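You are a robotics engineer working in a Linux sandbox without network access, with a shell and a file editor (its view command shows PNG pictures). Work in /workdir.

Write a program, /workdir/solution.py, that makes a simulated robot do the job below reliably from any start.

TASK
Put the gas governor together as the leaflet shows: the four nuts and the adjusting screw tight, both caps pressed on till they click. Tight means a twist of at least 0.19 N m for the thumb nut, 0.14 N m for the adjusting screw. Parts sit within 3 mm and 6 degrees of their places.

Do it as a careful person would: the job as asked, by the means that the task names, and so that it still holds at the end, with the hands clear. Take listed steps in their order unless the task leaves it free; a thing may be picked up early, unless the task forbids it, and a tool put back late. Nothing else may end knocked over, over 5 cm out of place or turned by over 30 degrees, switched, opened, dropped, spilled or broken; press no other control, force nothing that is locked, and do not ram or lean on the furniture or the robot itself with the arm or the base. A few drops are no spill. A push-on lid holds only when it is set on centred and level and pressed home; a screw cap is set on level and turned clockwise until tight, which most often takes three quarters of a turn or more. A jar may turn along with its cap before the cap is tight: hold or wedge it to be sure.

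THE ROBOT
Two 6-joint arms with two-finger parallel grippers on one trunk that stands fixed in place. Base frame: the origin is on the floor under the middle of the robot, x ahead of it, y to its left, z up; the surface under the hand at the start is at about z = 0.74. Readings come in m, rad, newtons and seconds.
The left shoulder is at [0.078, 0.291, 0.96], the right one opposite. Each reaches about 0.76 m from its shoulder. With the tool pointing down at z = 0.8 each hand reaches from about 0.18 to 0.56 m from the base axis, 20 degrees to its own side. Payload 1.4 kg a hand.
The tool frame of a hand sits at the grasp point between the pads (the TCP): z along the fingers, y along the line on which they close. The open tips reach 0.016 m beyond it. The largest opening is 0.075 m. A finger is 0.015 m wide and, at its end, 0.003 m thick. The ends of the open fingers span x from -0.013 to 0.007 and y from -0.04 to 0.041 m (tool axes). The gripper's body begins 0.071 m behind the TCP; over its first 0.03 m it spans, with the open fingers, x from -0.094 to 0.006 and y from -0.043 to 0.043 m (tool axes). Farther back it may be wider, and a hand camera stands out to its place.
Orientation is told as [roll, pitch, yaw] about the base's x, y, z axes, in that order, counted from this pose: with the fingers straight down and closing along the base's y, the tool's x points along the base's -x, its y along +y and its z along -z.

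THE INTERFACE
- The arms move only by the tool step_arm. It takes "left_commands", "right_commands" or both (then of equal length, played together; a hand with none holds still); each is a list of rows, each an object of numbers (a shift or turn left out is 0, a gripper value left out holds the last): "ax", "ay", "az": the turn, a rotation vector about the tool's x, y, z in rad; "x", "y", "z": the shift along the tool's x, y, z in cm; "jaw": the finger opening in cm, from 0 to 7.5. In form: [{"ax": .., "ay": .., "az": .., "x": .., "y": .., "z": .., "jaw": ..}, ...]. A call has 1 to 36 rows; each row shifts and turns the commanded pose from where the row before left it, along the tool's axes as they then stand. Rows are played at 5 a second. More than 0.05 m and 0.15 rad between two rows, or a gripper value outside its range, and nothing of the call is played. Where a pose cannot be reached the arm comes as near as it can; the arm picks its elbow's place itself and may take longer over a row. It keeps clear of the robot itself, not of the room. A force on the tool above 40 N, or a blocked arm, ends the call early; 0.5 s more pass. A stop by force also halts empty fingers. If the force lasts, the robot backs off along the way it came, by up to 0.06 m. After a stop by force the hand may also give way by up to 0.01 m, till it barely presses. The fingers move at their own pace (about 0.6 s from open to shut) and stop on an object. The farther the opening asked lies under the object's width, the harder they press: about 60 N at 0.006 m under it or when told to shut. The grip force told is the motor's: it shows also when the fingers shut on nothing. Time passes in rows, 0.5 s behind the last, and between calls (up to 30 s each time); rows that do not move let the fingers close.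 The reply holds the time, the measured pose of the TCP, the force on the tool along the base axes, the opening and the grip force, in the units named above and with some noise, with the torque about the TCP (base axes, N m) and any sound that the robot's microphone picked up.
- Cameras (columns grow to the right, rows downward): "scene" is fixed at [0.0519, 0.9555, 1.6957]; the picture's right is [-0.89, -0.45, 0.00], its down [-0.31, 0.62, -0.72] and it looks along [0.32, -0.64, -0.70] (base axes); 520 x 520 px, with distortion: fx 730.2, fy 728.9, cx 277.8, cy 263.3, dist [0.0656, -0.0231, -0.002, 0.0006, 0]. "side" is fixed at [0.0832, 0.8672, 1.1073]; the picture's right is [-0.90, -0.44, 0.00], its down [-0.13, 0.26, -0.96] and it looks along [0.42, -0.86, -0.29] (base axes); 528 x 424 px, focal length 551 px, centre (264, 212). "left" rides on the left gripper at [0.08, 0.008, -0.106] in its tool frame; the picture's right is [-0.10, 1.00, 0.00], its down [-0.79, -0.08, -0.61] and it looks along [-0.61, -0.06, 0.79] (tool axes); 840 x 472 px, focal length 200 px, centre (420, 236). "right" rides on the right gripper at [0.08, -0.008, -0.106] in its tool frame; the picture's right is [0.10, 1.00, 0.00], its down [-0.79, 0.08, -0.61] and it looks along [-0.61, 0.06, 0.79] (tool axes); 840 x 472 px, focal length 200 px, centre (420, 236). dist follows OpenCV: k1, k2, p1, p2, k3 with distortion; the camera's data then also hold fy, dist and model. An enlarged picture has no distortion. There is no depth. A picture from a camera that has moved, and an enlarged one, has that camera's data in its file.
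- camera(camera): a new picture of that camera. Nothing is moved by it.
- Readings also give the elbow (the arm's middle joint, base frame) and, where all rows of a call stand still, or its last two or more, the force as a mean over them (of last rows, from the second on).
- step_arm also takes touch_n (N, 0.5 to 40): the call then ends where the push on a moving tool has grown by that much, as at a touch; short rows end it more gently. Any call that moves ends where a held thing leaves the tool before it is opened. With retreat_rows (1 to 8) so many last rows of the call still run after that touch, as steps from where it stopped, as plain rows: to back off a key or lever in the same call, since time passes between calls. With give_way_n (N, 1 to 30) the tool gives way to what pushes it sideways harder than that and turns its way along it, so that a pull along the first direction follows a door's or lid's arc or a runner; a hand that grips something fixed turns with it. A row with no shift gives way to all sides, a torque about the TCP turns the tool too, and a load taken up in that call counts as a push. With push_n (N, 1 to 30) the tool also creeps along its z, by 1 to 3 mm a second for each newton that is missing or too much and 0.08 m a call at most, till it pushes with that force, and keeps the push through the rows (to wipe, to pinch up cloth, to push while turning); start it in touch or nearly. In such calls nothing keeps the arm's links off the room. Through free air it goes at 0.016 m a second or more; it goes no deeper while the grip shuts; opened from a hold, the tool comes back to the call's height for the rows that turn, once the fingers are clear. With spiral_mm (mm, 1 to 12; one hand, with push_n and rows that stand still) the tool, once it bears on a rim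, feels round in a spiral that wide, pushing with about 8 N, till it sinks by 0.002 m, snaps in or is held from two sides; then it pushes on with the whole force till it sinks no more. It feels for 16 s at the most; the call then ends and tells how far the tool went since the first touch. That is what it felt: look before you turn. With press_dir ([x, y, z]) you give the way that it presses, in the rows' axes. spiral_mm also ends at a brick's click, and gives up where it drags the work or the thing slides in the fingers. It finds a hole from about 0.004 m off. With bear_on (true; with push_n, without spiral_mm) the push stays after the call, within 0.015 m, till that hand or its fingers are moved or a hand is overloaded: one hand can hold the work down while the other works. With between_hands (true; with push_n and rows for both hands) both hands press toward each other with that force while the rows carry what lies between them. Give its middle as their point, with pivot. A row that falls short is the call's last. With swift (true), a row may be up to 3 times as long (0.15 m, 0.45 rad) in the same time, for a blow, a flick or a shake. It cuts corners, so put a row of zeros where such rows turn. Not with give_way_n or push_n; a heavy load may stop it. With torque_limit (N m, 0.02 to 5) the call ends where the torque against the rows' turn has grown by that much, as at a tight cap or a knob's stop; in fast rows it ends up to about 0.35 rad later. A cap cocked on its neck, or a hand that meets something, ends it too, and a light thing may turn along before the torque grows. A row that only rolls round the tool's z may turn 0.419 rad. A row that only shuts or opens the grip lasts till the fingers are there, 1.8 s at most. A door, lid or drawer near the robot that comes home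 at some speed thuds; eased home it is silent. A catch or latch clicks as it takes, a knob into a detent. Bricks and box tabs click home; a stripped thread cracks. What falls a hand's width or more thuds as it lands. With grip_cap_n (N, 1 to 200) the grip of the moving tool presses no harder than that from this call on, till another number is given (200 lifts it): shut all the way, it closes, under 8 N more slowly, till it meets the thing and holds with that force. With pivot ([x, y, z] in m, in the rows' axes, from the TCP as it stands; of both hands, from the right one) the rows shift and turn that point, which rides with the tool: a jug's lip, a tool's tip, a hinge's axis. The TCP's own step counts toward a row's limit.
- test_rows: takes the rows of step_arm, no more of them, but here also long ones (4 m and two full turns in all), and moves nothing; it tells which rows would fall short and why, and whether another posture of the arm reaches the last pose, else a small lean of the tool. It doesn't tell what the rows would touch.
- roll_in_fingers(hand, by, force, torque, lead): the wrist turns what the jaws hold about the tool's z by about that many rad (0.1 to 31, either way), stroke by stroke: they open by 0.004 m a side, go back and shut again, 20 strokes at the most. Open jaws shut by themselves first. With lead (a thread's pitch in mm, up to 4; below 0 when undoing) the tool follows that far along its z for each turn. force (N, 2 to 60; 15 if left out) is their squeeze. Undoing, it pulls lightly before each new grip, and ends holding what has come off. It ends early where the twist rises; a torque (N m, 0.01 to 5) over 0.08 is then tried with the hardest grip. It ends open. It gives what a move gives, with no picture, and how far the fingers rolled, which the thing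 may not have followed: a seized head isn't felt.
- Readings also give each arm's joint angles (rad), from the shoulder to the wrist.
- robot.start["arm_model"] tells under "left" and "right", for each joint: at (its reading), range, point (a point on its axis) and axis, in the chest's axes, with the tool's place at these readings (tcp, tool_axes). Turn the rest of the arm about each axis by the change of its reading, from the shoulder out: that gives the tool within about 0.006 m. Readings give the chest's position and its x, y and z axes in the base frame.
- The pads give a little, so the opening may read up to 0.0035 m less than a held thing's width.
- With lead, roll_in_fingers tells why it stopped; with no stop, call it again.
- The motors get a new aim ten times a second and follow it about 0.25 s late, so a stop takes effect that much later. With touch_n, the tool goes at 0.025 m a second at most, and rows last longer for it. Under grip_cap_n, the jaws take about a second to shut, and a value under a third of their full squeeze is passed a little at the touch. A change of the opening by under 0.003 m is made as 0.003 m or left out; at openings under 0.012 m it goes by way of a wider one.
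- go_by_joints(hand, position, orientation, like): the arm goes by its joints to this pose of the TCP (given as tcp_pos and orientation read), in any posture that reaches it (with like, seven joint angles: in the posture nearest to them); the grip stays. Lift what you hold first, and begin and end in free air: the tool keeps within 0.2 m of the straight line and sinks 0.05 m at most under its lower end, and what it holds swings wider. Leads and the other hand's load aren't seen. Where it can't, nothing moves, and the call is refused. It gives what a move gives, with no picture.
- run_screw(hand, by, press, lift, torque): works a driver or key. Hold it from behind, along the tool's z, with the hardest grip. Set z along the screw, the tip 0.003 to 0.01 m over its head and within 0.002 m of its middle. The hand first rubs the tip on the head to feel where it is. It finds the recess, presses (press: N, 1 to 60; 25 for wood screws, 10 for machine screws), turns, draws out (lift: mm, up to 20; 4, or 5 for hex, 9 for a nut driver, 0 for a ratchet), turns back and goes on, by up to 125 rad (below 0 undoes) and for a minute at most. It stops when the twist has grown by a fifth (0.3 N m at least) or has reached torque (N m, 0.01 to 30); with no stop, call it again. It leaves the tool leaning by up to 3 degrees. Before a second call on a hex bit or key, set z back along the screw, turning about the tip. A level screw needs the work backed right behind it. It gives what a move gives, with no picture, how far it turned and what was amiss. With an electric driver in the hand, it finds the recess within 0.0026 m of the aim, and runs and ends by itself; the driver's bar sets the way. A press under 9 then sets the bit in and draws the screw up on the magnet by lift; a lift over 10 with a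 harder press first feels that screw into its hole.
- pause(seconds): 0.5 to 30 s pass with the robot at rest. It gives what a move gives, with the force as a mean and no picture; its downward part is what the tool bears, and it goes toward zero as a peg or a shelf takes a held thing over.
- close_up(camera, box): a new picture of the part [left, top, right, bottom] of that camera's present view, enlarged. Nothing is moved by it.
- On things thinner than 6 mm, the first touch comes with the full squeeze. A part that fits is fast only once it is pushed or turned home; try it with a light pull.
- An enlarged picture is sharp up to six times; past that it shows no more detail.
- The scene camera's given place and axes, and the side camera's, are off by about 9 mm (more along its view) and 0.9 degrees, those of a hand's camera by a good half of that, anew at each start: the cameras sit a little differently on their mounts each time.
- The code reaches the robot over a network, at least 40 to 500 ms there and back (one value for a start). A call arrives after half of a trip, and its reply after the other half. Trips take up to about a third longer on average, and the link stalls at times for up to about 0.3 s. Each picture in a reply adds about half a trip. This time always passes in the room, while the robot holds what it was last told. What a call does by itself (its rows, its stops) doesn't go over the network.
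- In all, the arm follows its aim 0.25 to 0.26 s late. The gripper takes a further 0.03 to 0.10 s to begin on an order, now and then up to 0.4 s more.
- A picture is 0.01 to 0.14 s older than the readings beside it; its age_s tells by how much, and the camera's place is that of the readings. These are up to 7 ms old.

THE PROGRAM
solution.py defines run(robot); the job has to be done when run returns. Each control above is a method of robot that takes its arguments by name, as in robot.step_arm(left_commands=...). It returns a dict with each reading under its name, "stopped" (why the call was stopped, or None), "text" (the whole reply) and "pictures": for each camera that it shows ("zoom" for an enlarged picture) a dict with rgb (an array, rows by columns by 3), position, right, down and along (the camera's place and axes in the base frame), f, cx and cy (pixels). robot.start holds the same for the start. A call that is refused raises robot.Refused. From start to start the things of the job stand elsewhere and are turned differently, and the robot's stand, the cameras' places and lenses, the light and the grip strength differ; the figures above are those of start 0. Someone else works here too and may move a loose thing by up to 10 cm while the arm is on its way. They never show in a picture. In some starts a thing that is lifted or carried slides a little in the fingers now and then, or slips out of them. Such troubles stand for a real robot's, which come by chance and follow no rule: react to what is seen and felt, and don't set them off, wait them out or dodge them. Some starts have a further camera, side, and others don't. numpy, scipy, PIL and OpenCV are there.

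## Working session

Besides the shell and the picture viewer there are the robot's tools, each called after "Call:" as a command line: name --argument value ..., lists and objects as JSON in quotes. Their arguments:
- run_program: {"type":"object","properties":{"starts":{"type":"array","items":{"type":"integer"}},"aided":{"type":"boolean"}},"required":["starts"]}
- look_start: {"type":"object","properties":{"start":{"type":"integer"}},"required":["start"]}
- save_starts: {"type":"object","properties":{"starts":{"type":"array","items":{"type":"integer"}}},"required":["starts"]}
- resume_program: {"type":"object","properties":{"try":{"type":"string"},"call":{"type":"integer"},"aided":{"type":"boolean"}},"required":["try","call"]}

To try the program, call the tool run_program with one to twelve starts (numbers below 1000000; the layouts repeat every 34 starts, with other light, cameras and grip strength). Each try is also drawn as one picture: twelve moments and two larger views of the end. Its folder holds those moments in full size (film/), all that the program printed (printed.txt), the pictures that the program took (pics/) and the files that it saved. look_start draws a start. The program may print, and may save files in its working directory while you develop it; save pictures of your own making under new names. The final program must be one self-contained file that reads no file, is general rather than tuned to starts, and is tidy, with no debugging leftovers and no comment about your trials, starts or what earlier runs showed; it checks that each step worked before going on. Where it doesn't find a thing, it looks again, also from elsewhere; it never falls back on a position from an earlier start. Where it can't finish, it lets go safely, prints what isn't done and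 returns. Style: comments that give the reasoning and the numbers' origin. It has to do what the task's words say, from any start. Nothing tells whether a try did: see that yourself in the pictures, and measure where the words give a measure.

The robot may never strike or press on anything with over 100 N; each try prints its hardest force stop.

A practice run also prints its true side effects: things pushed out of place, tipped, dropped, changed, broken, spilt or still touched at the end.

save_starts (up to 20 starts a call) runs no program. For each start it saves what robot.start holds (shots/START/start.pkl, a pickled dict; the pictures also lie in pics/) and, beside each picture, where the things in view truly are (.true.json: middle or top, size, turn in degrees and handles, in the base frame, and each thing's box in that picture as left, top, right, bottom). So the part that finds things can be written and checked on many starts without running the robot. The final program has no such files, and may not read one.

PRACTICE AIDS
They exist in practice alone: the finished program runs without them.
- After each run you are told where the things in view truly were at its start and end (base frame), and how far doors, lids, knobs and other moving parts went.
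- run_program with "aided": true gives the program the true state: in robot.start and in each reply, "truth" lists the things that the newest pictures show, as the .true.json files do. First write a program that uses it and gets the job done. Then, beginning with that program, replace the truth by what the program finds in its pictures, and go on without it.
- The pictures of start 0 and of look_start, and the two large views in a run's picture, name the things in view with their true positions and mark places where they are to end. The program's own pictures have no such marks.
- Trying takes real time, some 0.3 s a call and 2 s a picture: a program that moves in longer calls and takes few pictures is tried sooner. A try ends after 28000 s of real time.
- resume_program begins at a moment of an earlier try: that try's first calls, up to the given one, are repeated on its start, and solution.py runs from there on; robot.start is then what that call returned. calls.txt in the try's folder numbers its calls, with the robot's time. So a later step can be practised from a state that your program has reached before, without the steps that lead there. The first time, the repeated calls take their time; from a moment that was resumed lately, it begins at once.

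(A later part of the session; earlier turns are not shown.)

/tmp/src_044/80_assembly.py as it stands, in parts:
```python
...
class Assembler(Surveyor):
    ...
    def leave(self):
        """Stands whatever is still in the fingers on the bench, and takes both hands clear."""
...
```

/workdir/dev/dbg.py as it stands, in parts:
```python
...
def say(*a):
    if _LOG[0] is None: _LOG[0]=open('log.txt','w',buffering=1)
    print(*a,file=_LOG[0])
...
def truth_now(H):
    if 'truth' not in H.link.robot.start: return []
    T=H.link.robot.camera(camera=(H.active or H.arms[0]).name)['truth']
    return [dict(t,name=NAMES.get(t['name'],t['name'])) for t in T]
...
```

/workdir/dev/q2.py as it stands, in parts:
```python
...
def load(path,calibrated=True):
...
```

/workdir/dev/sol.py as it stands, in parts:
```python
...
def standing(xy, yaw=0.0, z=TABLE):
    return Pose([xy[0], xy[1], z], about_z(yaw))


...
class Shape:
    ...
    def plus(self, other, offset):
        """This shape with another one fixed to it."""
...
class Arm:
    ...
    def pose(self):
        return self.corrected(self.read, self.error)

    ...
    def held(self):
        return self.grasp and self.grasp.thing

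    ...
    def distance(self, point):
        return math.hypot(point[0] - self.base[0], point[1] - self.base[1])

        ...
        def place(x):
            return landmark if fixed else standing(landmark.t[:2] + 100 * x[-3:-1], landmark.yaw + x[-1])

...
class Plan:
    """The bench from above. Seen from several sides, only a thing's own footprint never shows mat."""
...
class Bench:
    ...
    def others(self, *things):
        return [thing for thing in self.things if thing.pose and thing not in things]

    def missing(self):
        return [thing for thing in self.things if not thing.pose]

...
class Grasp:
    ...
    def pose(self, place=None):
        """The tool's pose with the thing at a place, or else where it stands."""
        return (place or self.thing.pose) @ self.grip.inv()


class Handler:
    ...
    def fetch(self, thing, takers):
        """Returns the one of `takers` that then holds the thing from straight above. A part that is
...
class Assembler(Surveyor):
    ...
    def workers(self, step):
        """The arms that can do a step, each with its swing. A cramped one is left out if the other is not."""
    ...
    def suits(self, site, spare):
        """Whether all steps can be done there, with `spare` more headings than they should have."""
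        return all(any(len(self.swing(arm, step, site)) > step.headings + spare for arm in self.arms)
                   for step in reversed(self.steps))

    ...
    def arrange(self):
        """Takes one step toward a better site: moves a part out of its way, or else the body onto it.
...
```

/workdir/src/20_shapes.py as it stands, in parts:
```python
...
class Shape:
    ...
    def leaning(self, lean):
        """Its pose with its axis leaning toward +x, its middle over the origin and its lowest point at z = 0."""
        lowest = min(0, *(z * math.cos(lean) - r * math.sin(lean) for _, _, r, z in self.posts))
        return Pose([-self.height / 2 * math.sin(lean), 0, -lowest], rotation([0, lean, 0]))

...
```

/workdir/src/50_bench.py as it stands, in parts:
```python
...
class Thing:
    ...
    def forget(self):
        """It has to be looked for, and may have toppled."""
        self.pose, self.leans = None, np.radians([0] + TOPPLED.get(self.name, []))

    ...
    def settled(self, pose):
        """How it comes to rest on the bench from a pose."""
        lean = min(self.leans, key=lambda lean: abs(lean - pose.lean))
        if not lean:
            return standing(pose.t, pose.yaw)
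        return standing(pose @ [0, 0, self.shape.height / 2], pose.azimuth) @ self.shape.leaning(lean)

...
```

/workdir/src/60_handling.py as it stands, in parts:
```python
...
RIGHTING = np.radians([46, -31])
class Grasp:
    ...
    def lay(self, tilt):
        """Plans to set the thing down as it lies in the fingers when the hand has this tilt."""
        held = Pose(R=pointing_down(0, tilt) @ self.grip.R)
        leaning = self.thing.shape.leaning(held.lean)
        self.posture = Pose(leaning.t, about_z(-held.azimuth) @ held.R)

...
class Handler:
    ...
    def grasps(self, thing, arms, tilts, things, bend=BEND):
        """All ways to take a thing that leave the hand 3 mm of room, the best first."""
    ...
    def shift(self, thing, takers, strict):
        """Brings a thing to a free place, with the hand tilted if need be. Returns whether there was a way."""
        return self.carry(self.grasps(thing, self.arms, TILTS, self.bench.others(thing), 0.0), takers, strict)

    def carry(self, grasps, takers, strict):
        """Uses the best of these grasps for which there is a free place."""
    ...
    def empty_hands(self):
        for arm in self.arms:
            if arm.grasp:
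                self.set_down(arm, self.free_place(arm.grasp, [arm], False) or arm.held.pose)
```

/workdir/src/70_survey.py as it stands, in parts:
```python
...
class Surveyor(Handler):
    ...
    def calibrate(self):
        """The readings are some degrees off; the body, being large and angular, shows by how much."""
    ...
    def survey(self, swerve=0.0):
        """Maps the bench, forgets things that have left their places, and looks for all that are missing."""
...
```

```bash
cd /workdir; cat dev/build.py; cat dev/dbg.py; cat dev/main.py; cat dev/q8.py; cat dev/e15.py; cat tools/rep.py
```

```text
"""python3 dev/build.py [exp.py ...]: joins src/*.py (and experiments) into solution.py; with no experiment the #DBG lines go"""
import glob,sys
txt=''.join(open(f).read() for f in sorted(glob.glob('/workdir/src/[0-9]*.py')))
clean=''.join(l for l in txt.splitlines(True) if not l.rstrip().endswith('#DBG'))
open('/workdir/dev/sol.py','w').write(clean)
for f in sys.argv[1:]: txt+='\n'+open(f).read()
open('/workdir/solution.py','w').write(txt if sys.argv[1:] else clean)
import pickle as _pk, time as _time, os as _os, traceback as _tb
from PIL import Image as _Im
np.set_printoptions(precision=2,suppress=True,linewidth=170,floatmode='fixed')
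NAMES={'governor body':'body','governor cover':'cover'}
def overlay(view,items):
    im=view.rgb.copy()
    for shape,pose,*others in items:
        pts,_=view.visible_edges(shape,pose,others[0] if others else ())
        for u,w in view.project(pose@pts):
            if abs(u)<3000 and abs(w)<3000: cv2.circle(im,(int(round(u*8)),int(round(w*8))),9,(255,0,255),-1,cv2.LINE_AA,3)
    return im
_N=[0];_LOG=[None];_T={};_H=[None]
def say(*a):
    if _LOG[0] is None: _LOG[0]=open('log.txt','w',buffering=1)
    print(*a,file=_LOG[0])
def log(tag,name,fit,delta,view=None,items=()):
    _N[0]+=1
    say('#%d'%_N[0],tag,name,'%.2f/%d'%(fit.support,fit.shown),delta)
    if view is not None:
        _os.makedirs('dbg',exist_ok=True)
        _Im.fromarray(overlay(view,items)).save('dbg/%03d.jpg'%_N[0],quality=80)
def rd(a,tag=''):
    r=a.link.reply
    say('t%.0f'%r['time_s'],a.name[0],tag,'p',a.pose.t,'F',a.reading('wrist_force'),'w%.1f g%.0f'%(a.opening,a.reading('grasp_force')),(r['stopped'] or '')[:60])
_call=Link.call
def _logged(self,control,**a):
    r=_call(self,control,**a)
    for l in r['text'].split('\n'):
        if not l.startswith(('time_s','left','right','chest','stopped')) and l.strip() and 'mean' not in l: say('  >> t%.0f'%r['time_s'],l[:200])
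    if r['stopped'] and 'changed by as much' not in r['stopped']: say('  STOP t%.0f'%r['time_s'],r['stopped'][:200])
    return r
Link.call=_logged
def truth_now(H):
    if 'truth' not in H.link.robot.start: return []
    T=H.link.robot.camera(camera=(H.active or H.arms[0]).name)['truth']
    return [dict(t,name=NAMES.get(t['name'],t['name'])) for t in T]
def check(H,step):
    T=truth_now(H);b=[t for t in T if t['name']=='body'] or [t for t in T if t['name']=='cover']
    if not b: return
    b=b[0];P=standing(np.array(b['centre'][:2])*1000,math.radians(b['yaw']))
    c=[(P.inv()@[*np.array(t['centre'][:2])*1000,1000*t['foot_top_z'][0]],t) for t in T if t['name']==step.name]
    if not c: return say('TRUE',step.name,'hidden')
    p,t=min(c,key=lambda c:np.linalg.norm(c[0][:2]-step.at))
    say('TRUE',step.name,np.round(p-[*step.at,0]),'seat',step.seat,'tilt',t['tilt'],'rel %.0f'%math.degrees(wrap(math.radians(t['yaw']-b['yaw']))),'body',P.t[:2],b['yaw'])
def check_survey(H):
    say('surveyed',H.link.reply['time_s'],[(t.name,t.pose and np.round(t.pose.t[:2]).tolist()) for t in H.bench.things])
def dump(H):
    link=H.link;_os.makedirs('state',exist_ok=True)
    st=dict(arms=[(a.mount.t,a.mount.R,a.error,a.lens) for a in H.arms],things=[(t.name,t.pose and (t.pose.t,t.pose.R)) for t in H.bench.things],
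        maps=(H.bench.on_mat.astype('f2'),H.bench.unblocked.astype('f2')),active=H.active and H.active.name,steps=[(s.placed,s.turned) for s in H.steps],t=link.reply['time_s'])
    _pk.dump(st,open('state/%04d.pkl'%link.reply['time_s'],'wb'))
def restore(robot):
    import zlib,base64
    D=_pk.loads(zlib.decompress(base64.b64decode(STATE)))
    H=Assembler.__new__(Assembler);H.link=Link(robot);H.bench=Bench();H.reserved=[];H.arms=[]
    for name,(t,R,e,lens) in zip(('left','right'),D['arms']):
        a=Arm.__new__(Arm);a.link,a.name,a.side=H.link,name,1 if name=='left' else -1
        a.base=np.array([60.,300.*a.side]);a.mount=Pose(t,R);a.error=np.array(e);a.lens=lens;a.grasp=None;H.arms.append(a)
    H.active={'left':H.arms[0],'right':H.arms[1],None:None}[D['active']]
    H.bench.things=[Thing(n,p and Pose(*p)) for n,p in D['things']];b=H.bench.body=[t for t in H.bench.things if t.name=='body'][0]
    H.bench.on_mat,H.bench.unblocked=[cv2.resize(m.astype('f4')*2,None,fx=3,fy=3)[1:,1:][:430,:760] for m in D['maps']]
    S=leaflet();k=len(S)-len(D['steps']);H.steps=S[k:]
    for s in S[:k]: b.shape=b.shape.plus(SHAPES[s.name],(*s.at,s.seat))
    H.built=b.shape
    for s,(p,t) in zip(H.steps,D['steps']): s.placed,s.turned=p,t
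    H.note(H.steps[0],H.steps[0].placed)
    H.calibrate=lambda:None;H.link.call('pause',seconds=.5)
    return H
def run(robot):
    t0=_time.time();H=Assembler(robot)
    try: H.assemble();say('DONE',H.link.reply['time_s'],'real',round(_time.time()-t0))
    except Exception as e:
        say('FAILED',repr(e),H.link.reply['time_s'],'real',round(_time.time()-t0));say(_tb.format_exc()[-900:])
    H.leave()
"""offline planner on true layouts"""
from sol import *
import sol,pickle,glob,sys,json,time
np.set_printoptions(precision=0,suppress=True,linewidth=170)
class R: pass
class Fake(Assembler):
    def pick(self,g): g.arm.grasp=g;self.bench.things.remove(g.thing);self.n.append(g.thing.name[:6]+g.arm.name[0].upper()+('%d'%round(math.degrees(g.tilt)) if g.tilt else ''))
    def set_down(self,arm,place): arm.held.pose=place;self.bench.things.append(arm.held);arm.grasp=None;self.n[-1]+='*'
sol.say=lambda *a:None
for s in range(int(sys.argv[1]),20,2):
    r=R();r.start=pickle.load(open(f'/workdir/shots/{s}/start.pkl','rb'))
    T=json.load(open(glob.glob(f'/workdir/shots/{s}/pics/*scene*.true.json')[0]));T=T if isinstance(T,list) else T.get('things',T)
    H=Fake(r);H.n=[];t0=time.time();H.bench.on_mat=H.bench.unblocked=np.full(Plan.POINTS.shape[:2],300.)
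    for t in T:
        c=[x for x in H.bench.missing() if x.name==t['name'].replace('governor ','')]
        if c: c[0].pose=standing(np.array(t['centre'][:2])*1000,math.radians(t['yaw']))
    b=H.bench.body;p0=b.pose.t[:2]
    sw=[]
    try:
        for i in range(8):
            if H.suits(b.pose,2): break
            if not H.arrange(): print('   no arrange');break
        sw=[]
        for st in H.steps:
            arms=list(H.workers(st))
            if not arms: raise Trouble('no worker '+st.name+str(st.at)+' d%.0f'%min(a.distance(b.pose.t) for a in H.arms))
            part=min((t for t in H.bench.others() if t.name==st.name),key=lambda t:min(a.distance(t.pose.t) for a in arms))
            a=H.fetch(part,arms);a.grasp=None;H.n.pop();b.shape=b.shape.plus(part.shape,(*st.at,st.seat))
            if st.thread or 'cap' in st.name: sw.append(3*(len(H.swing(a,st))-1))
    except Trouble as e: print('   TROUBLE',e)
    print(s,p0,'->',b.pose.t[:2],round(math.degrees(b.pose.yaw)),' '.join(H.n),sw,'%.0fs'%(time.time()-t0))
def run(robot):
    H=Assembler(robot);H.calibrate();H.survey()
    names=['valve spindle','spring button','spring','test point cap','thumb nut','valve spindle','adjusting screw','spring','filter ring','dust cap']
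    k=int(abs(robot.start['left_wrist_force'][0]*10+robot.start['right_tcp_pos'][0]*1e4))%5
    for name in (names[k:]+names+names)[:20]:
        c=[t for t in H.bench.others() if t.name==name]
        gs=[g for t in c for g in H.grasps(t,H.arms,TILTS[:3],H.bench.others(t))[:1]]
        if not gs: continue
        g=gs[0];th=g.thing;place=th.pose
        try:
            say('LIFT',name);H.pick(g)
            H.travel(g.arm,H.above(g.arm,g.pose(place).moved(100*unit([*(g.arm.base-place.t[:2]),0]))))
            H.set_down(g.arm,place)
        except Trouble as e:
            H.link.call('pause',seconds=2)
            T=[t for t in truth_now(H) if t['name']==name]
            t=min(T,key=lambda t:np.linalg.norm(1000*np.array(t['centre'][:2])-place.t[:2])) if T else None
            say('TROUBLE',e,t and (t['tilt'],np.round(1000*np.array(t['centre'][:2])-place.t[:2])))
            if t and t['tilt']<5 and not th.pose: th.pose=standing(1000*np.array(t['centre'][:2]))
            try: H.empty_hands()
            except Trouble: pass
    say('DONE')
import sys,re,glob,collections,numpy as np
D=collections.defaultdict(list);tw=[]
for f in sorted(glob.glob(f'/workdir/runs/{sys.argv[1]}_start*/log.txt')):
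    out=[];ends=collections.Counter()
    for l in open(f):
        l=l.rstrip()
        if l.startswith(('TROUBLE','FAILED','DONE','  STOP')) or ('heard' in l and 'snap' not in l): out.append(l.strip()[:85])
        if l.startswith('ends'): ends[l[5:l.index('[')-1]]+=1
        if l.startswith('site') and l.endswith('[]'): out.append('tilt'+l.split()[-3])
        m=re.match(r'#\d+ (\w+) (.*?) (\d\.\d\d)/(\d+) \[(.*)\]',l)
        if m:
            D[m.group(1),m.group(2)].append(float(m.group(3)))
            if m.group(1)=='inspect':
                v=np.array(m.group(5).split(),float)
                if np.linalg.norm(v[:3])>3.5 or np.linalg.norm(v[3:])>4: out.append('slid %s %s'%(m.group(2),np.round(v).astype(int)))
            if m.group(1)=='caught': ends['caught']+=1
    print(f.split('/')[-2][9:],'|',' | '.join(out),{k:v for k,v in ends.items() if v>{'thumb nut':4,'caught':2}.get(k,1)})
print('low:',[(k[0][:3],k[1],min(v)) for k,v in sorted(D.items()) if min(v)<.45 and k[0] in('observe','inspect','calibrate','spot')])
```

```bash
cd /workdir; python3 dev/build.py; sed -i "s/def set_down(self,arm,place): arm.held.pose=place;/def set_down(self,arm,place): arm.held.pose=arm.held.settled(place);/" dev/q8.py; cd dev; (timeout 550 python3 q8.py 0 > /tmp/q0.txt 2>&1 &); timeout 550 python3 q8.py 1 > /tmp/q1.txt 2>&1; sleep 10; cat /tmp/q0.txt /tmp/q1.txt
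```

```text
0 [500. 113.] -> [360. 280.] 86 bodyL* coverR* thumb L30* thumb L37* thumb R12* dust cR* [57, 132, 57, 132, 246, 36, 246] 5s
2 [487. 187.] -> [312.  52.] -90 filterL* bodyL* coverL22* [132, 60, 102, 60, 240, 36, 240] 9s
4 [441. 260.] -> [441. 260.] -91 valve L22* coverL30* thumb R* thumb L30* thumb R22* adjustR37* [135, 54, 135, 63, 240, 36, 240] 4s
6 [506. 139.] -> [312.  52.] 0 bodyL* thumb L22* thumb L37* adjustR48* test pL48* [102, 60, 60, 132, 240, 36, 240] 7s
8 [400. 416.] -> [396. 412.] 18 bodyL* diaphrL30* coverR* thumb L30* dust cR* [132, 57, 57, 132, 240, 36, 240] 5s
10 [503.  26.] -> [336.  16.] 0 thumb R* bodyL12* springL30* thumb R* [102, 105, 108, 99, 240, 36, 240] 7s
12 [656.  26.] -> [360.   4.] 0 coverR* thumb L* bodyR48* valve L22* thumb R30* adjustR43* test pR48* dust cR30* [102, 102, 102, 102, 240, 9, 240] 10s
14 [602. 126.] -> [336. -32.] 0 diaphrR* bodyL30* springR22* coverR22* thumb R48* thumb R48* [135, 108, 102, 105, 240, 36, 240] 10s
16 [575. -30.] -> [336.  28.] -90 diaphrR* bodyR30* springL43* springL30* thumb R* thumb R* adjustR30* [99, 108, 102, 102, 240, 36, 240] 10s
18 [513. 154.] -> [312.  52.] -90 thumb L* bodyL* thumb L30* thumb R30* [132, 60, 102, 60, 240, 36, 240] 8s
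1 [393. 178.] -> [393. 178.] 1 coverR22* thumb L30* dust cL43* [126, 78, 36, 132, 240, 36, 240] 3s
3 [286. 168.] -> [336. 172.] -25 bodyL* dust cR* [132, 57, 57, 132, 246, 36, 246] 7s
5 [550. -53.] -> [312. -44.] 90 thumb R* thumb R* bodyR* diaphrL22* thumb R* thumb R30* test pL* [60, 102, 60, 132, 240, 36, 240] 10s
7 [400. 222.] -> [400. 222.] 82 filterR* coverR* thumb L22* thumb R* thumb R12* thumb R12* dust cR* [54, 135, 63, 135, 240, 36, 240] 4s
9 [471. 348.] -> [312.  52.] -90 diaphrR* bodyL* filterL30* springL30* springL30* thumb R22* [93, 60, 102, 60, 240, 36, 240] 8s
11 [ 538. -130.] -> [324.  -8.] 90 thumb R* bodyR12* thumb R* thumb R22* adjustR30* dust cL30* [105, 99, 108, 132, 240, 36, 240] 8s
13 [478. 166.] -> [432. 196.] -16 bodyL* coverR22* adjustL37* dust cR12* [132, 57, 57, 132, 240, 36, 240] 5s
15 [ 541. -294.] -> [360.  -8.] 0 coverR22* thumb L* bodyR* springL22* test pL12* dust cR30* [102, 105, 102, 105, 240, 27, 240] 10s
17 [533.  63.] -> [360.  -8.] 0 springL* thumb L* bodyL12* filterR22* valve L22* springL22* thumb R* thumb R22* test pL* [102, 105, 102, 105, 240, 27, 240] 10s
19 [498. -71.] -> [360.  -8.] 0 thumb R* bodyR* valve R22* springL30* thumb R* thumb R30* test pL12* [102, 105, 102, 105, 240, 27, 240] 8s
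```

```bash
cd /workdir/dev; cat > q9.py <<'E'
"""offline planner: toppled parts"""
from sol import *
import sol,pickle,glob,sys,json,time
np.set_printoptions(precision=0,suppress=True,linewidth=170)
class R: pass
class Fake(Assembler):
    def pick(self,g): g.arm.grasp=g;self.bench.things.remove(g.thing);self.n.append(g.thing.name[:3]+g.arm.name[0].upper()+('%d'%round(math.degrees(g.tilt)) if g.tilt else ''))
    def set_down(self,arm,place): arm.held.pose=arm.held.settled(place);self.bench.things.append(arm.held);arm.grasp=None;self.n[-1]+='*%d'%math.degrees(place.lean)
rng=np.random.default_rng(int(sys.argv[1]))
ok=bad=0
for s in range(int(sys.argv[1]),20,2):
    r=R();r.start=pickle.load(open(f'/workdir/shots/{s}/start.pkl','rb'))
    T=json.load(open(glob.glob(f'/workdir/shots/{s}/pics/*scene*.true.json')[0]));T=T if isinstance(T,list) else T.get('things',T)
    H=Fake(r);H.n=[];t0=time.time();H.bench.on_mat=H.bench.unblocked=np.full(Plan.POINTS.shape[:2],300.)
    for t in T:
        c=[x for x in H.bench.missing() if x.name==t['name'].replace('governor ','')]
        if c: c[0].pose=standing(np.array(t['centre'][:2])*1000,math.radians(t['yaw']))
    b=H.bench.body
    for i in range(8):
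        if H.suits(b.pose,2): break
        H.arrange()
    out=[]
    for st in H.steps:
        arms=list(H.workers(st))
        part=min((t for t in H.bench.others() if t.name==st.name),key=lambda t:min(a.distance(t.pose.t) for a in arms))
        H.n=[]
        if st.name in TOPPLED and rng.random()<0.4:
            p=part.pose.t;part.forget();lean=rng.choice(part.leans[1:]);part.pose=standing(p,rng.uniform(0,6.28))@part.shape.leaning(lean)
            t0=time.time()
            try: a=H.fetch(part,arms);a.grasp=None;ok+=1;res='ok'
            except Trouble: bad+=1;res='BAD d%.0f'%min(a.distance(p) for a in H.arms);H.bench.things.remove(part)
            out.append('%s%d:%s %s %.0fs'%(st.name[:8],math.degrees(lean),' '.join(H.n),res,time.time()-t0))
        else:
            a=H.fetch(part,arms);a.grasp=None
        b.shape=b.shape.plus(part.shape,(*st.at,st.seat))
    print(s,' | '.join(out),flush=True)
print(ok,bad)
E
(timeout 560 python3 q9.py 0 > /tmp/q0.txt 2>&1 &); timeout 560 python3 q9.py 1 > /tmp/q1.txt 2>&1; sleep 10; cat /tmp/q0.txt /tmp/q1.txt
```

```text
0 valve sp105:valL*105 valL-31*27 valL ok 0s | spring90:sprR46*13 sprL ok 0s | test poi90:tesL*90 tesL-31*12 tesL ok 0s
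2 filter r90:filL*90 filL-31*13 filL ok 0s | spring90:sprL46*13 sprL ok 0s | spring b180:sprL-31*103 sprL-31*12 sprL ok 0s | thumb nu90:thuR*90 thuL-31*13 thuL ok 0s
4 filter r90:filL12*90 filL-31*13 filL ok 0s | spring b180:sprL-31*103 sprL-31*12 sprL ok 0s | thumb nu180:thuL46*102 thuL46*13 thuL ok 0s | adjustin180:adjR46*103 adjR-31*21 adjR*0 adjL ok 0s | dust cap180:dusL-31*103 dusL-31*13 dusL ok 0s
6 spring90:sprL-31*13 sprL ok 0s | spring b180:sprL-31*103 sprL-31*13 sprL ok 0s | thumb nu180:thuR-31*102 thuL46*12 thuL ok 0s | thumb nu90:thuR30*90 thuL-31*13 thuL ok 0s | thumb nu180:thuL46*103 thuL-31*13 thuL ok 0s | adjustin98:adjR48*97 adjR46*21 adjR ok 0s | test poi180:tesL46*103 tesL-31*13 tesL ok 0s | dust cap180:dusR-31*103 dusR-31*12 dusR ok 0s
8 
10 thumb nu90:thuR22*90 thuL46*13 thuL*0 thuR ok 0s | adjustin180:adjR-31*103 adjR-31*21 adjR ok 0s
12 filter r90:filL*90 filL-31*13 filL ok 0s | thumb nu180:thuL-31*103 thuR46*13 thuL ok 0s | thumb nu180:thuL-31*103 thuL-31*13 thuL ok 0s | adjustin180:adjR46*103 adjR-31*21 adjR ok 0s | test poi180:tesL-31*103 tesL-31*13 tesL ok 0s | dust cap90:dusR46*12 dusR ok 0s
14 valve sp105:valL*105 valL-31*27 valL ok 0s | spring90:sprL46*13 sprL ok 0s | thumb nu180:thuR46*103 thuR-31*13 thuR ok 0s | adjustin98:adjR-31*21 adjR ok 0s
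16 spring90:sprL46*13 sprL ok 0s | thumb nu90:thuR46*13 thuR*0 thuL ok 0s | test poi180:tesL-31*103 tesR46*13 tesL ok 0s | dust cap90:dusR*90 dusR-31*13 dusR ok 0s
18 spring90:sprL*90 sprL46*13 sprL ok 0s | spring b90:sprL-31*13 sprL ok 0s | thumb nu180:thuL46*103 thuL-31*13 thuL ok 0s | thumb nu90:thuL46*13 thuL ok 0s
40 0
1 spring90:sprL*90 sprL-31*13 sprL ok 0s | spring b180:sprL-31*103 sprL-31*13 sprL ok 0s | thumb nu90:thuR46*12 thuL ok 0s | adjustin98:adjR-31*21 adjL ok 0s | dust cap180:dusL46*103 dusL-31*13 dusL ok 0s
3 filter r90:filL-31*13 filL ok 0s | spring90:sprL46*13 sprL ok 0s | thumb nu180:thuL-31*103 thuL-31*13 thuL ok 0s | test poi90:tesL*90 tesL46*13 tesL ok 0s
5 spring90:sprR*90 sprR46*13 sprR ok 0s | thumb nu90:thuR-31*13 thuR ok 0s | thumb nu180:thuR-31*103 thuR-31*13 thuR*0 thuL ok 0s | dust cap180:dusR-31*103 dusR-31*13 dusR ok 0s
7 valve sp105:valR46*28 valL ok 0s | spring90: BAD d230 0s | thumb nu180:thuR-31*103 thuR-31*13 thuR*0 thuL ok 0s
9 filter r90: BAD d552 0s | thumb nu90:thuR*90 thuR-31*12 thuR ok 0s | thumb nu90:thuR46*13 thuR*0 thuL ok 0s
11 valve sp105:valR12*105 valR46*28 valR ok 0s | spring90:sprL-31*13 sprL ok 0s | spring b180:sprL-31*102 sprR46*13 sprR ok 0s | thumb nu180:thuR-31*103 thuR-31*13 thuR ok 0s | thumb nu180:thuR-31*103 thuR-31*13 thuR*0 thuL ok 0s | thumb nu90:thuR46*13 thuR ok 0s | adjustin98:adjR46*21 adjR ok 0s
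13 thumb nu180:thuL-31*103 thuL-31*13 thuL ok 0s | thumb nu180:thuL-31*103 thuR46*13 thuL ok 0s | thumb nu180:thuR-31*103 thuL-31*13 thuL ok 0s | thumb nu180:thuR-31*103 thuR-31*13 thuL ok 0s | adjustin180:adjL46*103 adjL-31*21 adjL ok 0s
15 thumb nu90: BAD d319 0s | thumb nu90:thuL*90 thuL46*13 thuL ok 0s | thumb nu90:thuR-31*13 thuR ok 0s
17 thumb nu90:thuR*90 thuR46*13 thuR*0 thuL ok 0s | thumb nu90:thuR46*12 thuR ok 0s | adjustin98:adjR46*21 adjR ok 0s | dust cap90:dusR*90 dusR46*13 dusR ok 0s
19 filter r90:filL*90 filL-31*13 filL ok 0s | valve sp105:valR46*28 valR ok 0s | spring90:sprL46*13 sprL ok 0s | spring b180:sprL46*103 sprL-31*13 sprL ok 0s | thumb nu180:thuL-31*103 thuR46*13 thuL ok 0s | thumb nu180:thuR46*103 thuR-31*12 thuR ok 0s | test poi90:tesL*90 tesL46*13 tesL*0 tesR ok 0s | dust cap180:dusR-31*103 dusR-31*13 dusR ok 0s
43 3
```

```bash
cd /workdir; cat > dev/e16.py <<'E'
def true_of(H,name,near):
    T=[t for t in truth_now(H) if t['name']==name]
    if not T: return None
    t=min(T,key=lambda t:np.linalg.norm(1000*np.array(t['centre'][:2])-near[:2]))
    return t['tilt'],np.round(1000*np.array(t['centre'])-near,1)
def mid(th): return th.pose@[0,0,th.shape.height/2]
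def topple(H,th):
    gs=H.grasps(th,H.arms,RIGHTING,H.bench.others(th))
    for g in gs: g.lay(RIGHTING.sum()-g.tilt)
    gs=[g for g in gs if g.posture.lean>th.pose.lean+1]
    th.leans=np.radians([0]+TOPPLED[th.name])
    return H.carry(gs,H.arms,False)
def run(robot):
    H=Assembler(robot);H.calibrate();H.survey()
    jobs=[('valve spindle',1),('thumb nut',2),('spring',1),('spring button',2),('test point cap',1),('adjusting screw',1),('filter ring',1),('dust cap',2),
          ('thumb nut',1),('valve spindle',1),('spring button',1),('adjusting screw',2),('dust cap',1),('test point cap',2)]
    k=int(abs(robot.start['left_wrist_force'][0]*10+robot.start['right_tcp_pos'][0]*1e4))%len(jobs)
    for rnd in range(2):
        done=[]
        for name,n in (jobs+jobs)[k+3*rnd:k+3*rnd+3]:
            c=[t for t in H.bench.others() if t.name==name and t not in done and not t.toppled]
            if not c: continue
            th=min(c,key=lambda t:min(a.distance(t.pose.t) for a in H.arms))
            say('TOPPLE',name,n)
            try:
                for i in range(n):
                    if not topple(H,th):
                        H.shift(th,H.arms,True)
                        if not topple(H,th): say('NO WAY');break
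                    say('TRUE toppled',name,round(math.degrees(th.pose.lean)),true_of(H,name,mid(th)))
            except Trouble as e:
                say('TROUBLE in toppling',e)
                try: H.empty_hands()
                except Trouble: pass
            done.append(th)
        for th in done: th.forget()
        for sw in (0,.2):
            if H.bench.missing(): H.survey(sw)
        for th in done:
            for attempt in range(3):
                if not th.pose: H.survey(.1*attempt)
                if not th.pose: say('NOT FOUND',th.name);continue
                say('RIGHT',th.name,round(math.degrees(th.pose.lean)),H.link.reply['time_s'])
                try:
                    H.empty_hands()
                    a=H.fetch(th,H.arms);place=standing(th.pose.t,th.pose.yaw);H.set_down(a,place)
                    say('TRUE righted',th.name,true_of(H,th.name,mid(th)));break
                except Trouble as e: say('TROUBLE',e)
    H.leave();say('DONE')
E
python3 dev/build.py dev/dbg.py dev/e16.py
```

```text
(no output)
```

Call:
run_program --starts '[0,1,2,4,6,7,10,13]' --aided true

```text
start 0: the program ran to its end; ended at 1190 s after 921 calls; force stops 0; side effects: none; picture: runs/045_start0/film.png
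truly, at the start (base frame, m): governor body middle [0.5, 0.113, 0.775], turned -97.0 degrees; filter ring middle [0.297, 0.059, 0.756], turned 43.0 degrees; valve spindle middle [0.408, 0.408, 0.762], turned 124.0 degrees; diaphragm middle [0.504, 0.297, 0.75], turned 113.0 degrees; spring middle [0.367, 0.097, 0.759], turned -91.0 degrees; spring button middle [0.373, 0.141, 0.747], turned -89.0 degrees; governor cover middle [0.47, -0.093, 0.775], turned -90.0 degrees; thumb nut middle [0.613, 0.149, 0.746], turned 26.0 degrees; thumb nut middle [0.446, -0.003, 0.746], turned 119.0 degrees; thumb nut middle [0.546, -0.19, 0.746], turned 40.0 degrees; thumb nut middle [0.622, 0.092, 0.746], turned 66.0 degrees; adjusting screw middle [0.351, -0.039, 0.752], turned 51.0 degrees; dust cap middle [0.37, -0.223, 0.753], turned -128.0 degrees; test point cap middle [0.483, 0.474, 0.749], turned 118.0 degrees
truly, at the end (base frame, m): governor body middle [0.5, 0.113, 0.775], turned -97.0 degrees; filter ring middle [0.297, 0.059, 0.756], turned 43.0 degrees; valve spindle middle [0.426, 0.444, 0.762], turned -78.0 degrees; diaphragm middle [0.504, 0.297, 0.75], turned 113.0 degrees; spring middle [0.367, 0.097, 0.759], turned -91.0 degrees; spring button middle [0.4, 0.165, 0.748], turned -98.0 degrees; governor cover middle [0.47, -0.093, 0.775], turned -90.0 degrees; thumb nut middle [0.613, 0.149, 0.746], turned 26.0 degrees; thumb nut middle [0.372, -0.104, 0.746], turned 137.0 degrees; thumb nut middle [0.546, -0.19, 0.746], turned 40.0 degrees; thumb nut middle [0.622, 0.092, 0.746], turned 66.0 degrees; adjusting screw middle [0.338, -0.021, 0.754], turned -96.0 degrees; dust cap middle [0.376, -0.236, 0.753], turned -54.0 degrees; test point cap middle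 [0.421, 0.531, 0.749], turned -73.0 degrees; swirl disc middle [0.445, 0.72, 0.791], turned -90.0 degrees; swirl disc rest middle [0.446, 0.72, 0.745], turned -90.0 degrees

start 1: the program ran to its end; ended at 1603 s after 1125 calls; force stops 0; side effects: none; picture: runs/045_start1/film.png
truly, at the start (base frame, m): governor body middle [0.393, 0.178, 0.775], turned 1.0 degrees; filter ring middle [0.526, 0.104, 0.756], turned 89.0 degrees; valve spindle middle [0.354, 0.289, 0.762], turned 125.0 degrees; diaphragm middle [0.517, 0.475, 0.75], turned 162.0 degrees; spring middle [0.399, 0.414, 0.759], turned -131.0 degrees; spring button middle [0.325, 0.46, 0.747], turned 71.0 degrees; governor cover middle [0.559, -0.095, 0.775], turned -9.0 degrees; thumb nut middle [0.523, 0.174, 0.746], turned -158.0 degrees; thumb nut middle [0.431, 0.035, 0.746], turned -108.0 degrees; thumb nut middle [0.635, 0.248, 0.746], turned -136.0 degrees; thumb nut middle [0.495, 0.024, 0.746], turned 76.0 degrees; adjusting screw middle [0.332, -0.098, 0.752], turned 24.0 degrees; dust cap middle [0.657, 0.117, 0.753], turned -80.0 degrees; test point cap middle [0.488, 0.344, 0.749], turned 53.0 degrees
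truly, at the end (base frame, m): governor body middle [0.393, 0.178, 0.775], turned 1.0 degrees; filter ring middle [0.343, 0.059, 0.756], turned 17.0 degrees; valve spindle middle [0.385, 0.308, 0.762], turned 123.0 degrees; diaphragm middle [0.517, 0.475, 0.75], turned 162.0 degrees; spring middle [0.399, 0.414, 0.759], turned -131.0 degrees; spring button middle [0.325, 0.46, 0.747], turned 71.0 degrees; governor cover middle [0.559, -0.095, 0.775], turned -9.0 degrees; thumb nut middle [0.523, 0.174, 0.746], turned -158.0 degrees; thumb nut middle [0.476, 0.065, 0.746], turned -105.0 degrees; thumb nut middle [0.635, 0.248, 0.746], turned -136.0 degrees; thumb nut middle [0.495, 0.024, 0.746], turned 76.0 degrees; adjusting screw middle [0.35, -0.122, 0.754], turned -76.0 degrees; dust cap middle [0.35, -0.035, 0.753], turned -90.0 degrees; test point cap middle [0.468, 0.323, 0.749], turned 99.0 degrees

start 2: the program ran to its end; ended at 1149 s after 976 calls; force stops 0; side effects: none; picture: runs/045_start2/film.png
truly, at the start (base frame, m): governor body middle [0.487, 0.187, 0.775], turned -75.0 degrees; filter ring middle [0.258, 0.111, 0.756], turned -16.0 degrees; valve spindle middle [0.381, 0.211, 0.762], turned -169.0 degrees; diaphragm middle [0.518, 0.366, 0.75], turned 58.0 degrees; spring middle [0.418, 0.311, 0.759], turned 38.0 degrees; spring button middle [0.472, 0.488, 0.747], turned -24.0 degrees; governor cover middle [0.494, 0.004, 0.775], turned 39.0 degrees; thumb nut middle [0.305, -0.092, 0.746], turned -124.0 degrees; thumb nut middle [0.292, 0.398, 0.746], turned -112.0 degrees; thumb nut middle [0.293, 0.249, 0.746], turned -174.0 degrees; thumb nut middle [0.371, -0.036, 0.746], turned -164.0 degrees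; adjusting screw middle [0.397, -0.221, 0.752], turned 154.0 degrees; dust cap middle [0.408, -0.148, 0.753], turned -19.0 degrees; test point cap middle [0.401, 0.504, 0.749], turned 107.0 degrees
truly, at the end (base frame, m): governor body middle [0.487, 0.187, 0.775], turned -75.0 degrees; filter ring middle [0.292, 0.088, 0.756], turned -31.0 degrees; valve spindle middle [0.372, 0.195, 0.762], turned -144.0 degrees; diaphragm middle [0.518, 0.366, 0.75], turned 58.0 degrees; spring middle [0.418, 0.311, 0.759], turned 38.0 degrees; spring button middle [0.472, 0.488, 0.747], turned -24.0 degrees; governor cover middle [0.494, 0.004, 0.775], turned 39.0 degrees; thumb nut middle [0.305, -0.092, 0.746], turned -124.0 degrees; thumb nut middle [0.292, 0.398, 0.746], turned -112.0 degrees; thumb nut middle [0.354, 0.283, 0.746], turned -38.0 degrees; thumb nut middle [0.371, -0.036, 0.746], turned -164.0 degrees; adjusting screw middle [0.285, -0.003, 0.754], turned 88.0 degrees; dust cap middle [0.443, -0.141, 0.753], turned 110.0 degrees; test point cap middle [0.394, 0.506, 0.748], turned 99.0 degrees

start 4: the program crashed; ended at 742 s after 667 calls; force stops 0; side effects: gv adjuster is still touched; picture: runs/045_start4/film.png
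truly, at the start (base frame, m): governor body middle [0.441, 0.26, 0.775], turned -91.0 degrees; filter ring middle [0.55, 0.287, 0.756], turned -154.0 degrees; valve spindle middle [0.55, 0.473, 0.762], turned -130.0 degrees; diaphragm middle [0.292, 0.179, 0.75], turned 156.0 degrees; spring middle [0.358, 0.445, 0.759], turned -105.0 degrees; spring button middle [0.25, 0.312, 0.747], turned -68.0 degrees; governor cover middle [0.594, 0.102, 0.775], turned -84.0 degrees; thumb nut middle [0.621, 0.208, 0.746], turned -51.0 degrees; thumb nut middle [0.43, -0.071, 0.746], turned 168.0 degrees; thumb nut middle [0.559, -0.151, 0.746], turned 110.0 degrees; thumb nut middle [0.476, 0.02, 0.746], turned 31.0 degrees; adjusting screw middle [0.616, -0.055, 0.752], turned 38.0 degrees; dust cap middle [0.431, 0.126, 0.753], turned 125.0 degrees; test point cap middle [0.38, 0.38, 0.749], turned -104.0 degrees
truly, at the end (base frame, m): governor body middle [0.441, 0.26, 0.775], turned -91.0 degrees; filter ring middle [0.471, 0.414, 0.758], turned 105.0 degrees; valve spindle middle [0.55, 0.473, 0.762], turned -130.0 degrees; diaphragm middle [0.292, 0.179, 0.75], turned 156.0 degrees; spring middle [0.327, 0.44, 0.759], turned -48.0 degrees; spring button middle [0.276, 0.486, 0.748], turned -36.0 degrees; governor cover middle [0.594, 0.102, 0.775], turned -84.0 degrees; thumb nut middle [0.621, 0.208, 0.746], turned -51.0 degrees; thumb nut middle [0.43, -0.071, 0.746], turned 168.0 degrees; thumb nut middle [0.559, -0.151, 0.746], turned 110.0 degrees; thumb nut middle [0.476, 0.02, 0.746], turned 31.0 degrees; adjusting screw middle [0.245, -0.425, 0.929], turned 19.0 degrees; dust cap middle [0.424, 0.102, 0.761], turned -119.0 degrees; test point cap middle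 [0.397, 0.385, 0.749], turned -74.0 degrees
Traceback (most recent call last):
  File "solution.py", line 2075, in run
    if H.bench.missing(): H.survey(sw)
                          ~~~~~~~~^^^^
  File "solution.py", line 1462, in survey
    plan = Plan(list(self.scan(swerve)))
                ~~~~^^^^^^^^^^^^^^^^^^^
  File "solution.py", line 1339, in scan
    self.travel(arm, Pose([*place, height], pointing_down(bearing, tilt)), 75)
    ~~~~~~~~~~~^^^^^^^^^^^^^^^^^^^^^^^^^^^^^^^^^^^^^^^^^^^^^^^^^^^^^^^^^^^^^^^
  File "solution.py", line 1056, in travel
    for leg, pose in enumerate([self.above(arm, arm.pose), self.above(arm, goal), goal]):
                                ~~~~~~~~~~^^^^^^^^^^^^^^^
  File "solution.py", line 1048, in above
    lowest -= 20 * arm.held.toppled  # room for the hand to swing
                   ^^^^^^^^^^^^^^^^
  File "solution.py", line 800, in toppled
    return self.pose.lean > 1.0
           ^^^^^^^^^^^^^^
AttributeError: 'NoneType' object has no attribute 'lean'

start 6: the program ran to its end; ended at 1068 s after 902 calls; force stops 0; side effects: none; picture: runs/045_start6/film.png
truly, at the start (base frame, m): governor body middle [0.506, 0.139, 0.775], turned 8.0 degrees; filter ring middle [0.563, 0.264, 0.756], turned 160.0 degrees; valve spindle middle [0.536, 0.339, 0.762], turned 54.0 degrees; diaphragm middle [0.352, 0.22, 0.75], turned -12.0 degrees; spring middle [0.438, 0.38, 0.759], turned 162.0 degrees; spring button middle [0.471, 0.308, 0.747], turned 57.0 degrees; governor cover middle [0.498, -0.145, 0.775], turned 80.0 degrees; thumb nut middle [0.625, 0.065, 0.746], turned 18.0 degrees; thumb nut middle [0.569, -0.263, 0.746], turned 119.0 degrees; thumb nut middle [0.404, -0.038, 0.746], turned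 -108.0 degrees; thumb nut middle [0.538, 0.023, 0.746], turned -43.0 degrees; adjusting screw middle [0.656, -0.066, 0.752], turned -123.0 degrees; dust cap middle [0.484, -0.317, 0.753], turned 2.0 degrees; test point cap middle [0.642, 0.021, 0.749], turned -160.0 degrees
truly, at the end (base frame, m): governor body middle [0.506, 0.139, 0.775], turned 8.0 degrees; filter ring middle [0.563, 0.264, 0.756], turned 160.0 degrees; valve spindle middle [0.407, 0.31, 0.762], turned -121.0 degrees; diaphragm middle [0.352, 0.22, 0.75], turned -12.0 degrees; spring middle [0.438, 0.38, 0.759], turned 162.0 degrees; spring button middle [0.484, 0.307, 0.748], turned 83.0 degrees; governor cover middle [0.498, -0.145, 0.775], turned 80.0 degrees; thumb nut middle [0.625, 0.065, 0.746], turned 18.0 degrees; thumb nut middle [0.569, -0.263, 0.746], turned 119.0 degrees; thumb nut middle [0.368, -0.015, 0.746], turned -121.0 degrees; thumb nut middle [0.538, 0.023, 0.746], turned -43.0 degrees; adjusting screw middle [0.313, -0.157, 0.752], turned -151.0 degrees; dust cap middle [0.48, -0.309, 0.753], turned -7.0 degrees; test point cap middle [0.642, 0.021, 0.749], turned -160.0 degrees; swirl disc middle [0.495, 0.72, 0.791], turned -90.0 degrees; swirl disc rest middle [0.495, 0.72, 0.745], turned -90.0 degrees

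start 7: the program ran to its end; ended at 1130 s after 920 calls; force stops 0; side effects: none; picture: runs/045_start7/film.png
truly, at the start (base frame, m): governor body middle [0.4, 0.222, 0.775], turned 82.0 degrees; filter ring middle [0.421, -0.173, 0.756], turned -100.0 degrees; valve spindle middle [0.46, 0.065, 0.762], turned 25.0 degrees; diaphragm middle [0.563, 0.265, 0.75], turned -167.0 degrees; spring middle [0.282, 0.241, 0.759], turned -97.0 degrees; spring button middle [0.4, 0.076, 0.747], turned -71.0 degrees; governor cover middle [0.317, -0.317, 0.775], turned -168.0 degrees; thumb nut middle [0.455, -0.079, 0.746], turned 56.0 degrees; thumb nut middle [0.532, -0.154, 0.746], turned -5.0 degrees; thumb nut middle [0.529, 0.022, 0.746], turned 93.0 degrees; thumb nut middle [0.558, -0.328, 0.746], turned 78.0 degrees; adjusting screw middle [0.36, -0.049, 0.752], turned -90.0 degrees; dust cap middle [0.288, -0.169, 0.753], turned -107.0 degrees; test point cap middle [0.307, 0.344, 0.749], turned -157.0 degrees
truly, at the end (base frame, m): governor body middle [0.4, 0.222, 0.775], turned 82.0 degrees; filter ring middle [0.421, -0.173, 0.756], turned -100.0 degrees; valve spindle middle [0.461, 0.065, 0.762], turned 25.0 degrees; diaphragm middle [0.563, 0.265, 0.75], turned -167.0 degrees; spring middle [0.282, 0.241, 0.759], turned -97.0 degrees; spring button middle [0.354, 0.027, 0.748], turned -52.0 degrees; governor cover middle [0.317, -0.317, 0.775], turned -168.0 degrees; thumb nut middle [0.514, -0.05, 0.746], turned 0.0 degrees; thumb nut middle [0.532, -0.154, 0.746], turned -5.0 degrees; thumb nut middle [0.529, 0.022, 0.746], turned 93.0 degrees; thumb nut middle [0.558, -0.328, 0.746], turned 78.0 degrees; adjusting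 screw middle [0.255, 0.433, 0.754], turned -64.0 degrees; dust cap middle [0.325, -0.143, 0.753], turned -120.0 degrees; test point cap middle [0.307, 0.345, 0.749], turned -158.0 degrees; swirl disc middle [0.445, 0.67, 0.791], turned -90.0 degrees; swirl disc rest middle [0.445, 0.67, 0.745], turned -90.0 degrees

start 10: the program crashed; ended at 734 s after 638 calls; force stops 0; side effects: gv button is still touched; picture: runs/045_start10/film.png
truly, at the start (base frame, m): governor body middle [0.503, 0.026, 0.775], turned -94.0 degrees; filter ring middle [0.384, 0.135, 0.756], turned 174.0 degrees; valve spindle middle [0.533, 0.137, 0.762], turned -20.0 degrees; diaphragm middle [0.454, 0.332, 0.75], turned 36.0 degrees; spring middle [0.612, 0.24, 0.759], turned 48.0 degrees; spring button middle [0.282, 0.13, 0.747], turned 30.0 degrees; governor cover middle [0.535, -0.286, 0.775], turned -64.0 degrees; thumb nut middle [0.334, 0.031, 0.746], turned -120.0 degrees; thumb nut middle [0.563, -0.177, 0.746], turned 54.0 degrees; thumb nut middle [0.53, -0.104, 0.746], turned -147.0 degrees; thumb nut middle [0.391, -0.181, 0.746], turned 116.0 degrees; adjusting screw middle [0.309, -0.217, 0.752], turned -130.0 degrees; dust cap middle [0.41, -0.095, 0.753], turned 24.0 degrees; test point cap middle [0.56, 0.279, 0.749], turned -29.0 degrees; swirl disc middle [0.445, 0.67, 0.791], turned -90.0 degrees; swirl disc rest middle [0.445, 0.67, 0.745], turned -90.0 degrees
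truly, at the end (base frame, m): 
Traceback (most recent call last):
  File "solution.py", line 2075, in run
    if H.bench.missing(): H.survey(sw)
                          ~~~~~~~~^^^^
  File "solution.py", line 1462, in survey
    plan = Plan(list(self.scan(swerve)))
                ~~~~^^^^^^^^^^^^^^^^^^^
  File "solution.py", line 1339, in scan
    self.travel(arm, Pose([*place, height], pointing_down(bearing, tilt)), 75)
    ~~~~~~~~~~~^^^^^^^^^^^^^^^^^^^^^^^^^^^^^^^^^^^^^^^^^^^^^^^^^^^^^^^^^^^^^^^
  File "solution.py", line 1056, in travel
    for leg, pose in enumerate([self.above(arm, arm.pose), self.above(arm, goal), goal]):
                                ~~~~~~~~~~^^^^^^^^^^^^^^^
  File "solution.py", line 1048, in above
    lowest -= 20 * arm.held.toppled  # room for the hand to swing
                   ^^^^^^^^^^^^^^^^
  File "solution.py", line 800, in toppled
    return self.pose.lean > 1.0
           ^^^^^^^^^^^^^^
AttributeError: 'NoneType' object has no attribute 'lean'

start 13: the program crashed; ended at 395 s after 250 calls; force stops 0; side effects: gv adjuster is still touched; picture: runs/045_start13/film.png
truly, at the start (base frame, m): governor body middle [0.478, 0.166, 0.775], turned -88.0 degrees; filter ring middle [0.519, 0.513, 0.756], turned -24.0 degrees; valve spindle middle [0.37, 0.118, 0.762], turned 70.0 degrees; diaphragm middle [0.511, 0.352, 0.75], turned 106.0 degrees; spring middle [0.376, 0.395, 0.759], turned -82.0 degrees; spring button middle [0.283, 0.371, 0.747], turned 105.0 degrees; governor cover middle [0.543, -0.047, 0.775], turned 145.0 degrees; thumb nut middle [0.353, -0.008, 0.746], turned 119.0 degrees; thumb nut middle [0.292, 0.29, 0.746], turned 25.0 degrees; thumb nut middle [0.287, -0.157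, 0.746], turned -101.0 degrees; thumb nut middle [0.266, 0.026, 0.746], turned -104.0 degrees; adjusting screw middle [0.623, 0.154, 0.752], turned -80.0 degrees; dust cap middle [0.552, -0.172, 0.753], turned 116.0 degrees; test point cap middle [0.425, 0.295, 0.749], turned 168.0 degrees
truly, at the end (base frame, m): governor body middle [0.478, 0.166, 0.775], turned -88.0 degrees; filter ring middle [0.519, 0.513, 0.756], turned -24.0 degrees; valve spindle middle [0.37, 0.118, 0.762], turned 70.0 degrees; diaphragm middle [0.511, 0.352, 0.75], turned 106.0 degrees; spring middle [0.376, 0.395, 0.759], turned -82.0 degrees; spring button middle [0.304, 0.444, 0.753], turned 143.0 degrees; governor cover middle [0.543, -0.047, 0.775], turned 145.0 degrees; thumb nut middle [0.353, -0.008, 0.746], turned 119.0 degrees; thumb nut middle [0.292, 0.29, 0.746], turned 25.0 degrees; thumb nut middle [0.287, -0.157, 0.746], turned -101.0 degrees; thumb nut middle [0.266, 0.026, 0.746], turned -104.0 degrees; adjusting screw middle [0.246, 0.421, 0.935], turned 7.0 degrees; dust cap middle [0.472, -0.2, 0.762], turned 178.0 degrees; test point cap middle [0.425, 0.295, 0.749], turned 168.0 degrees
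Traceback (most recent call last):
  File "solution.py", line 2075, in run
    if H.bench.missing(): H.survey(sw)
                          ~~~~~~~~^^^^
  File "solution.py", line 1462, in survey
    plan = Plan(list(self.scan(swerve)))
                ~~~~^^^^^^^^^^^^^^^^^^^
  File "solution.py", line 1339, in scan
    self.travel(arm, Pose([*place, height], pointing_down(bearing, tilt)), 75)
    ~~~~~~~~~~~^^^^^^^^^^^^^^^^^^^^^^^^^^^^^^^^^^^^^^^^^^^^^^^^^^^^^^^^^^^^^^^
  File "solution.py", line 1056, in travel
    for leg, pose in enumerate([self.above(arm, arm.pose), self.above(arm, goal), goal]):
                                ~~~~~~~~~~^^^^^^^^^^^^^^^
  File "solution.py", line 1048, in above
    lowest -= 20 * arm.held.toppled  # room for the hand to swing
                   ^^^^^^^^^^^^^^^^
  File "solution.py", line 800, in toppled
    return self.pose.lean > 1.0
           ^^^^^^^^^^^^^^
AttributeError: 'NoneType' object has no attribute 'lean'
```

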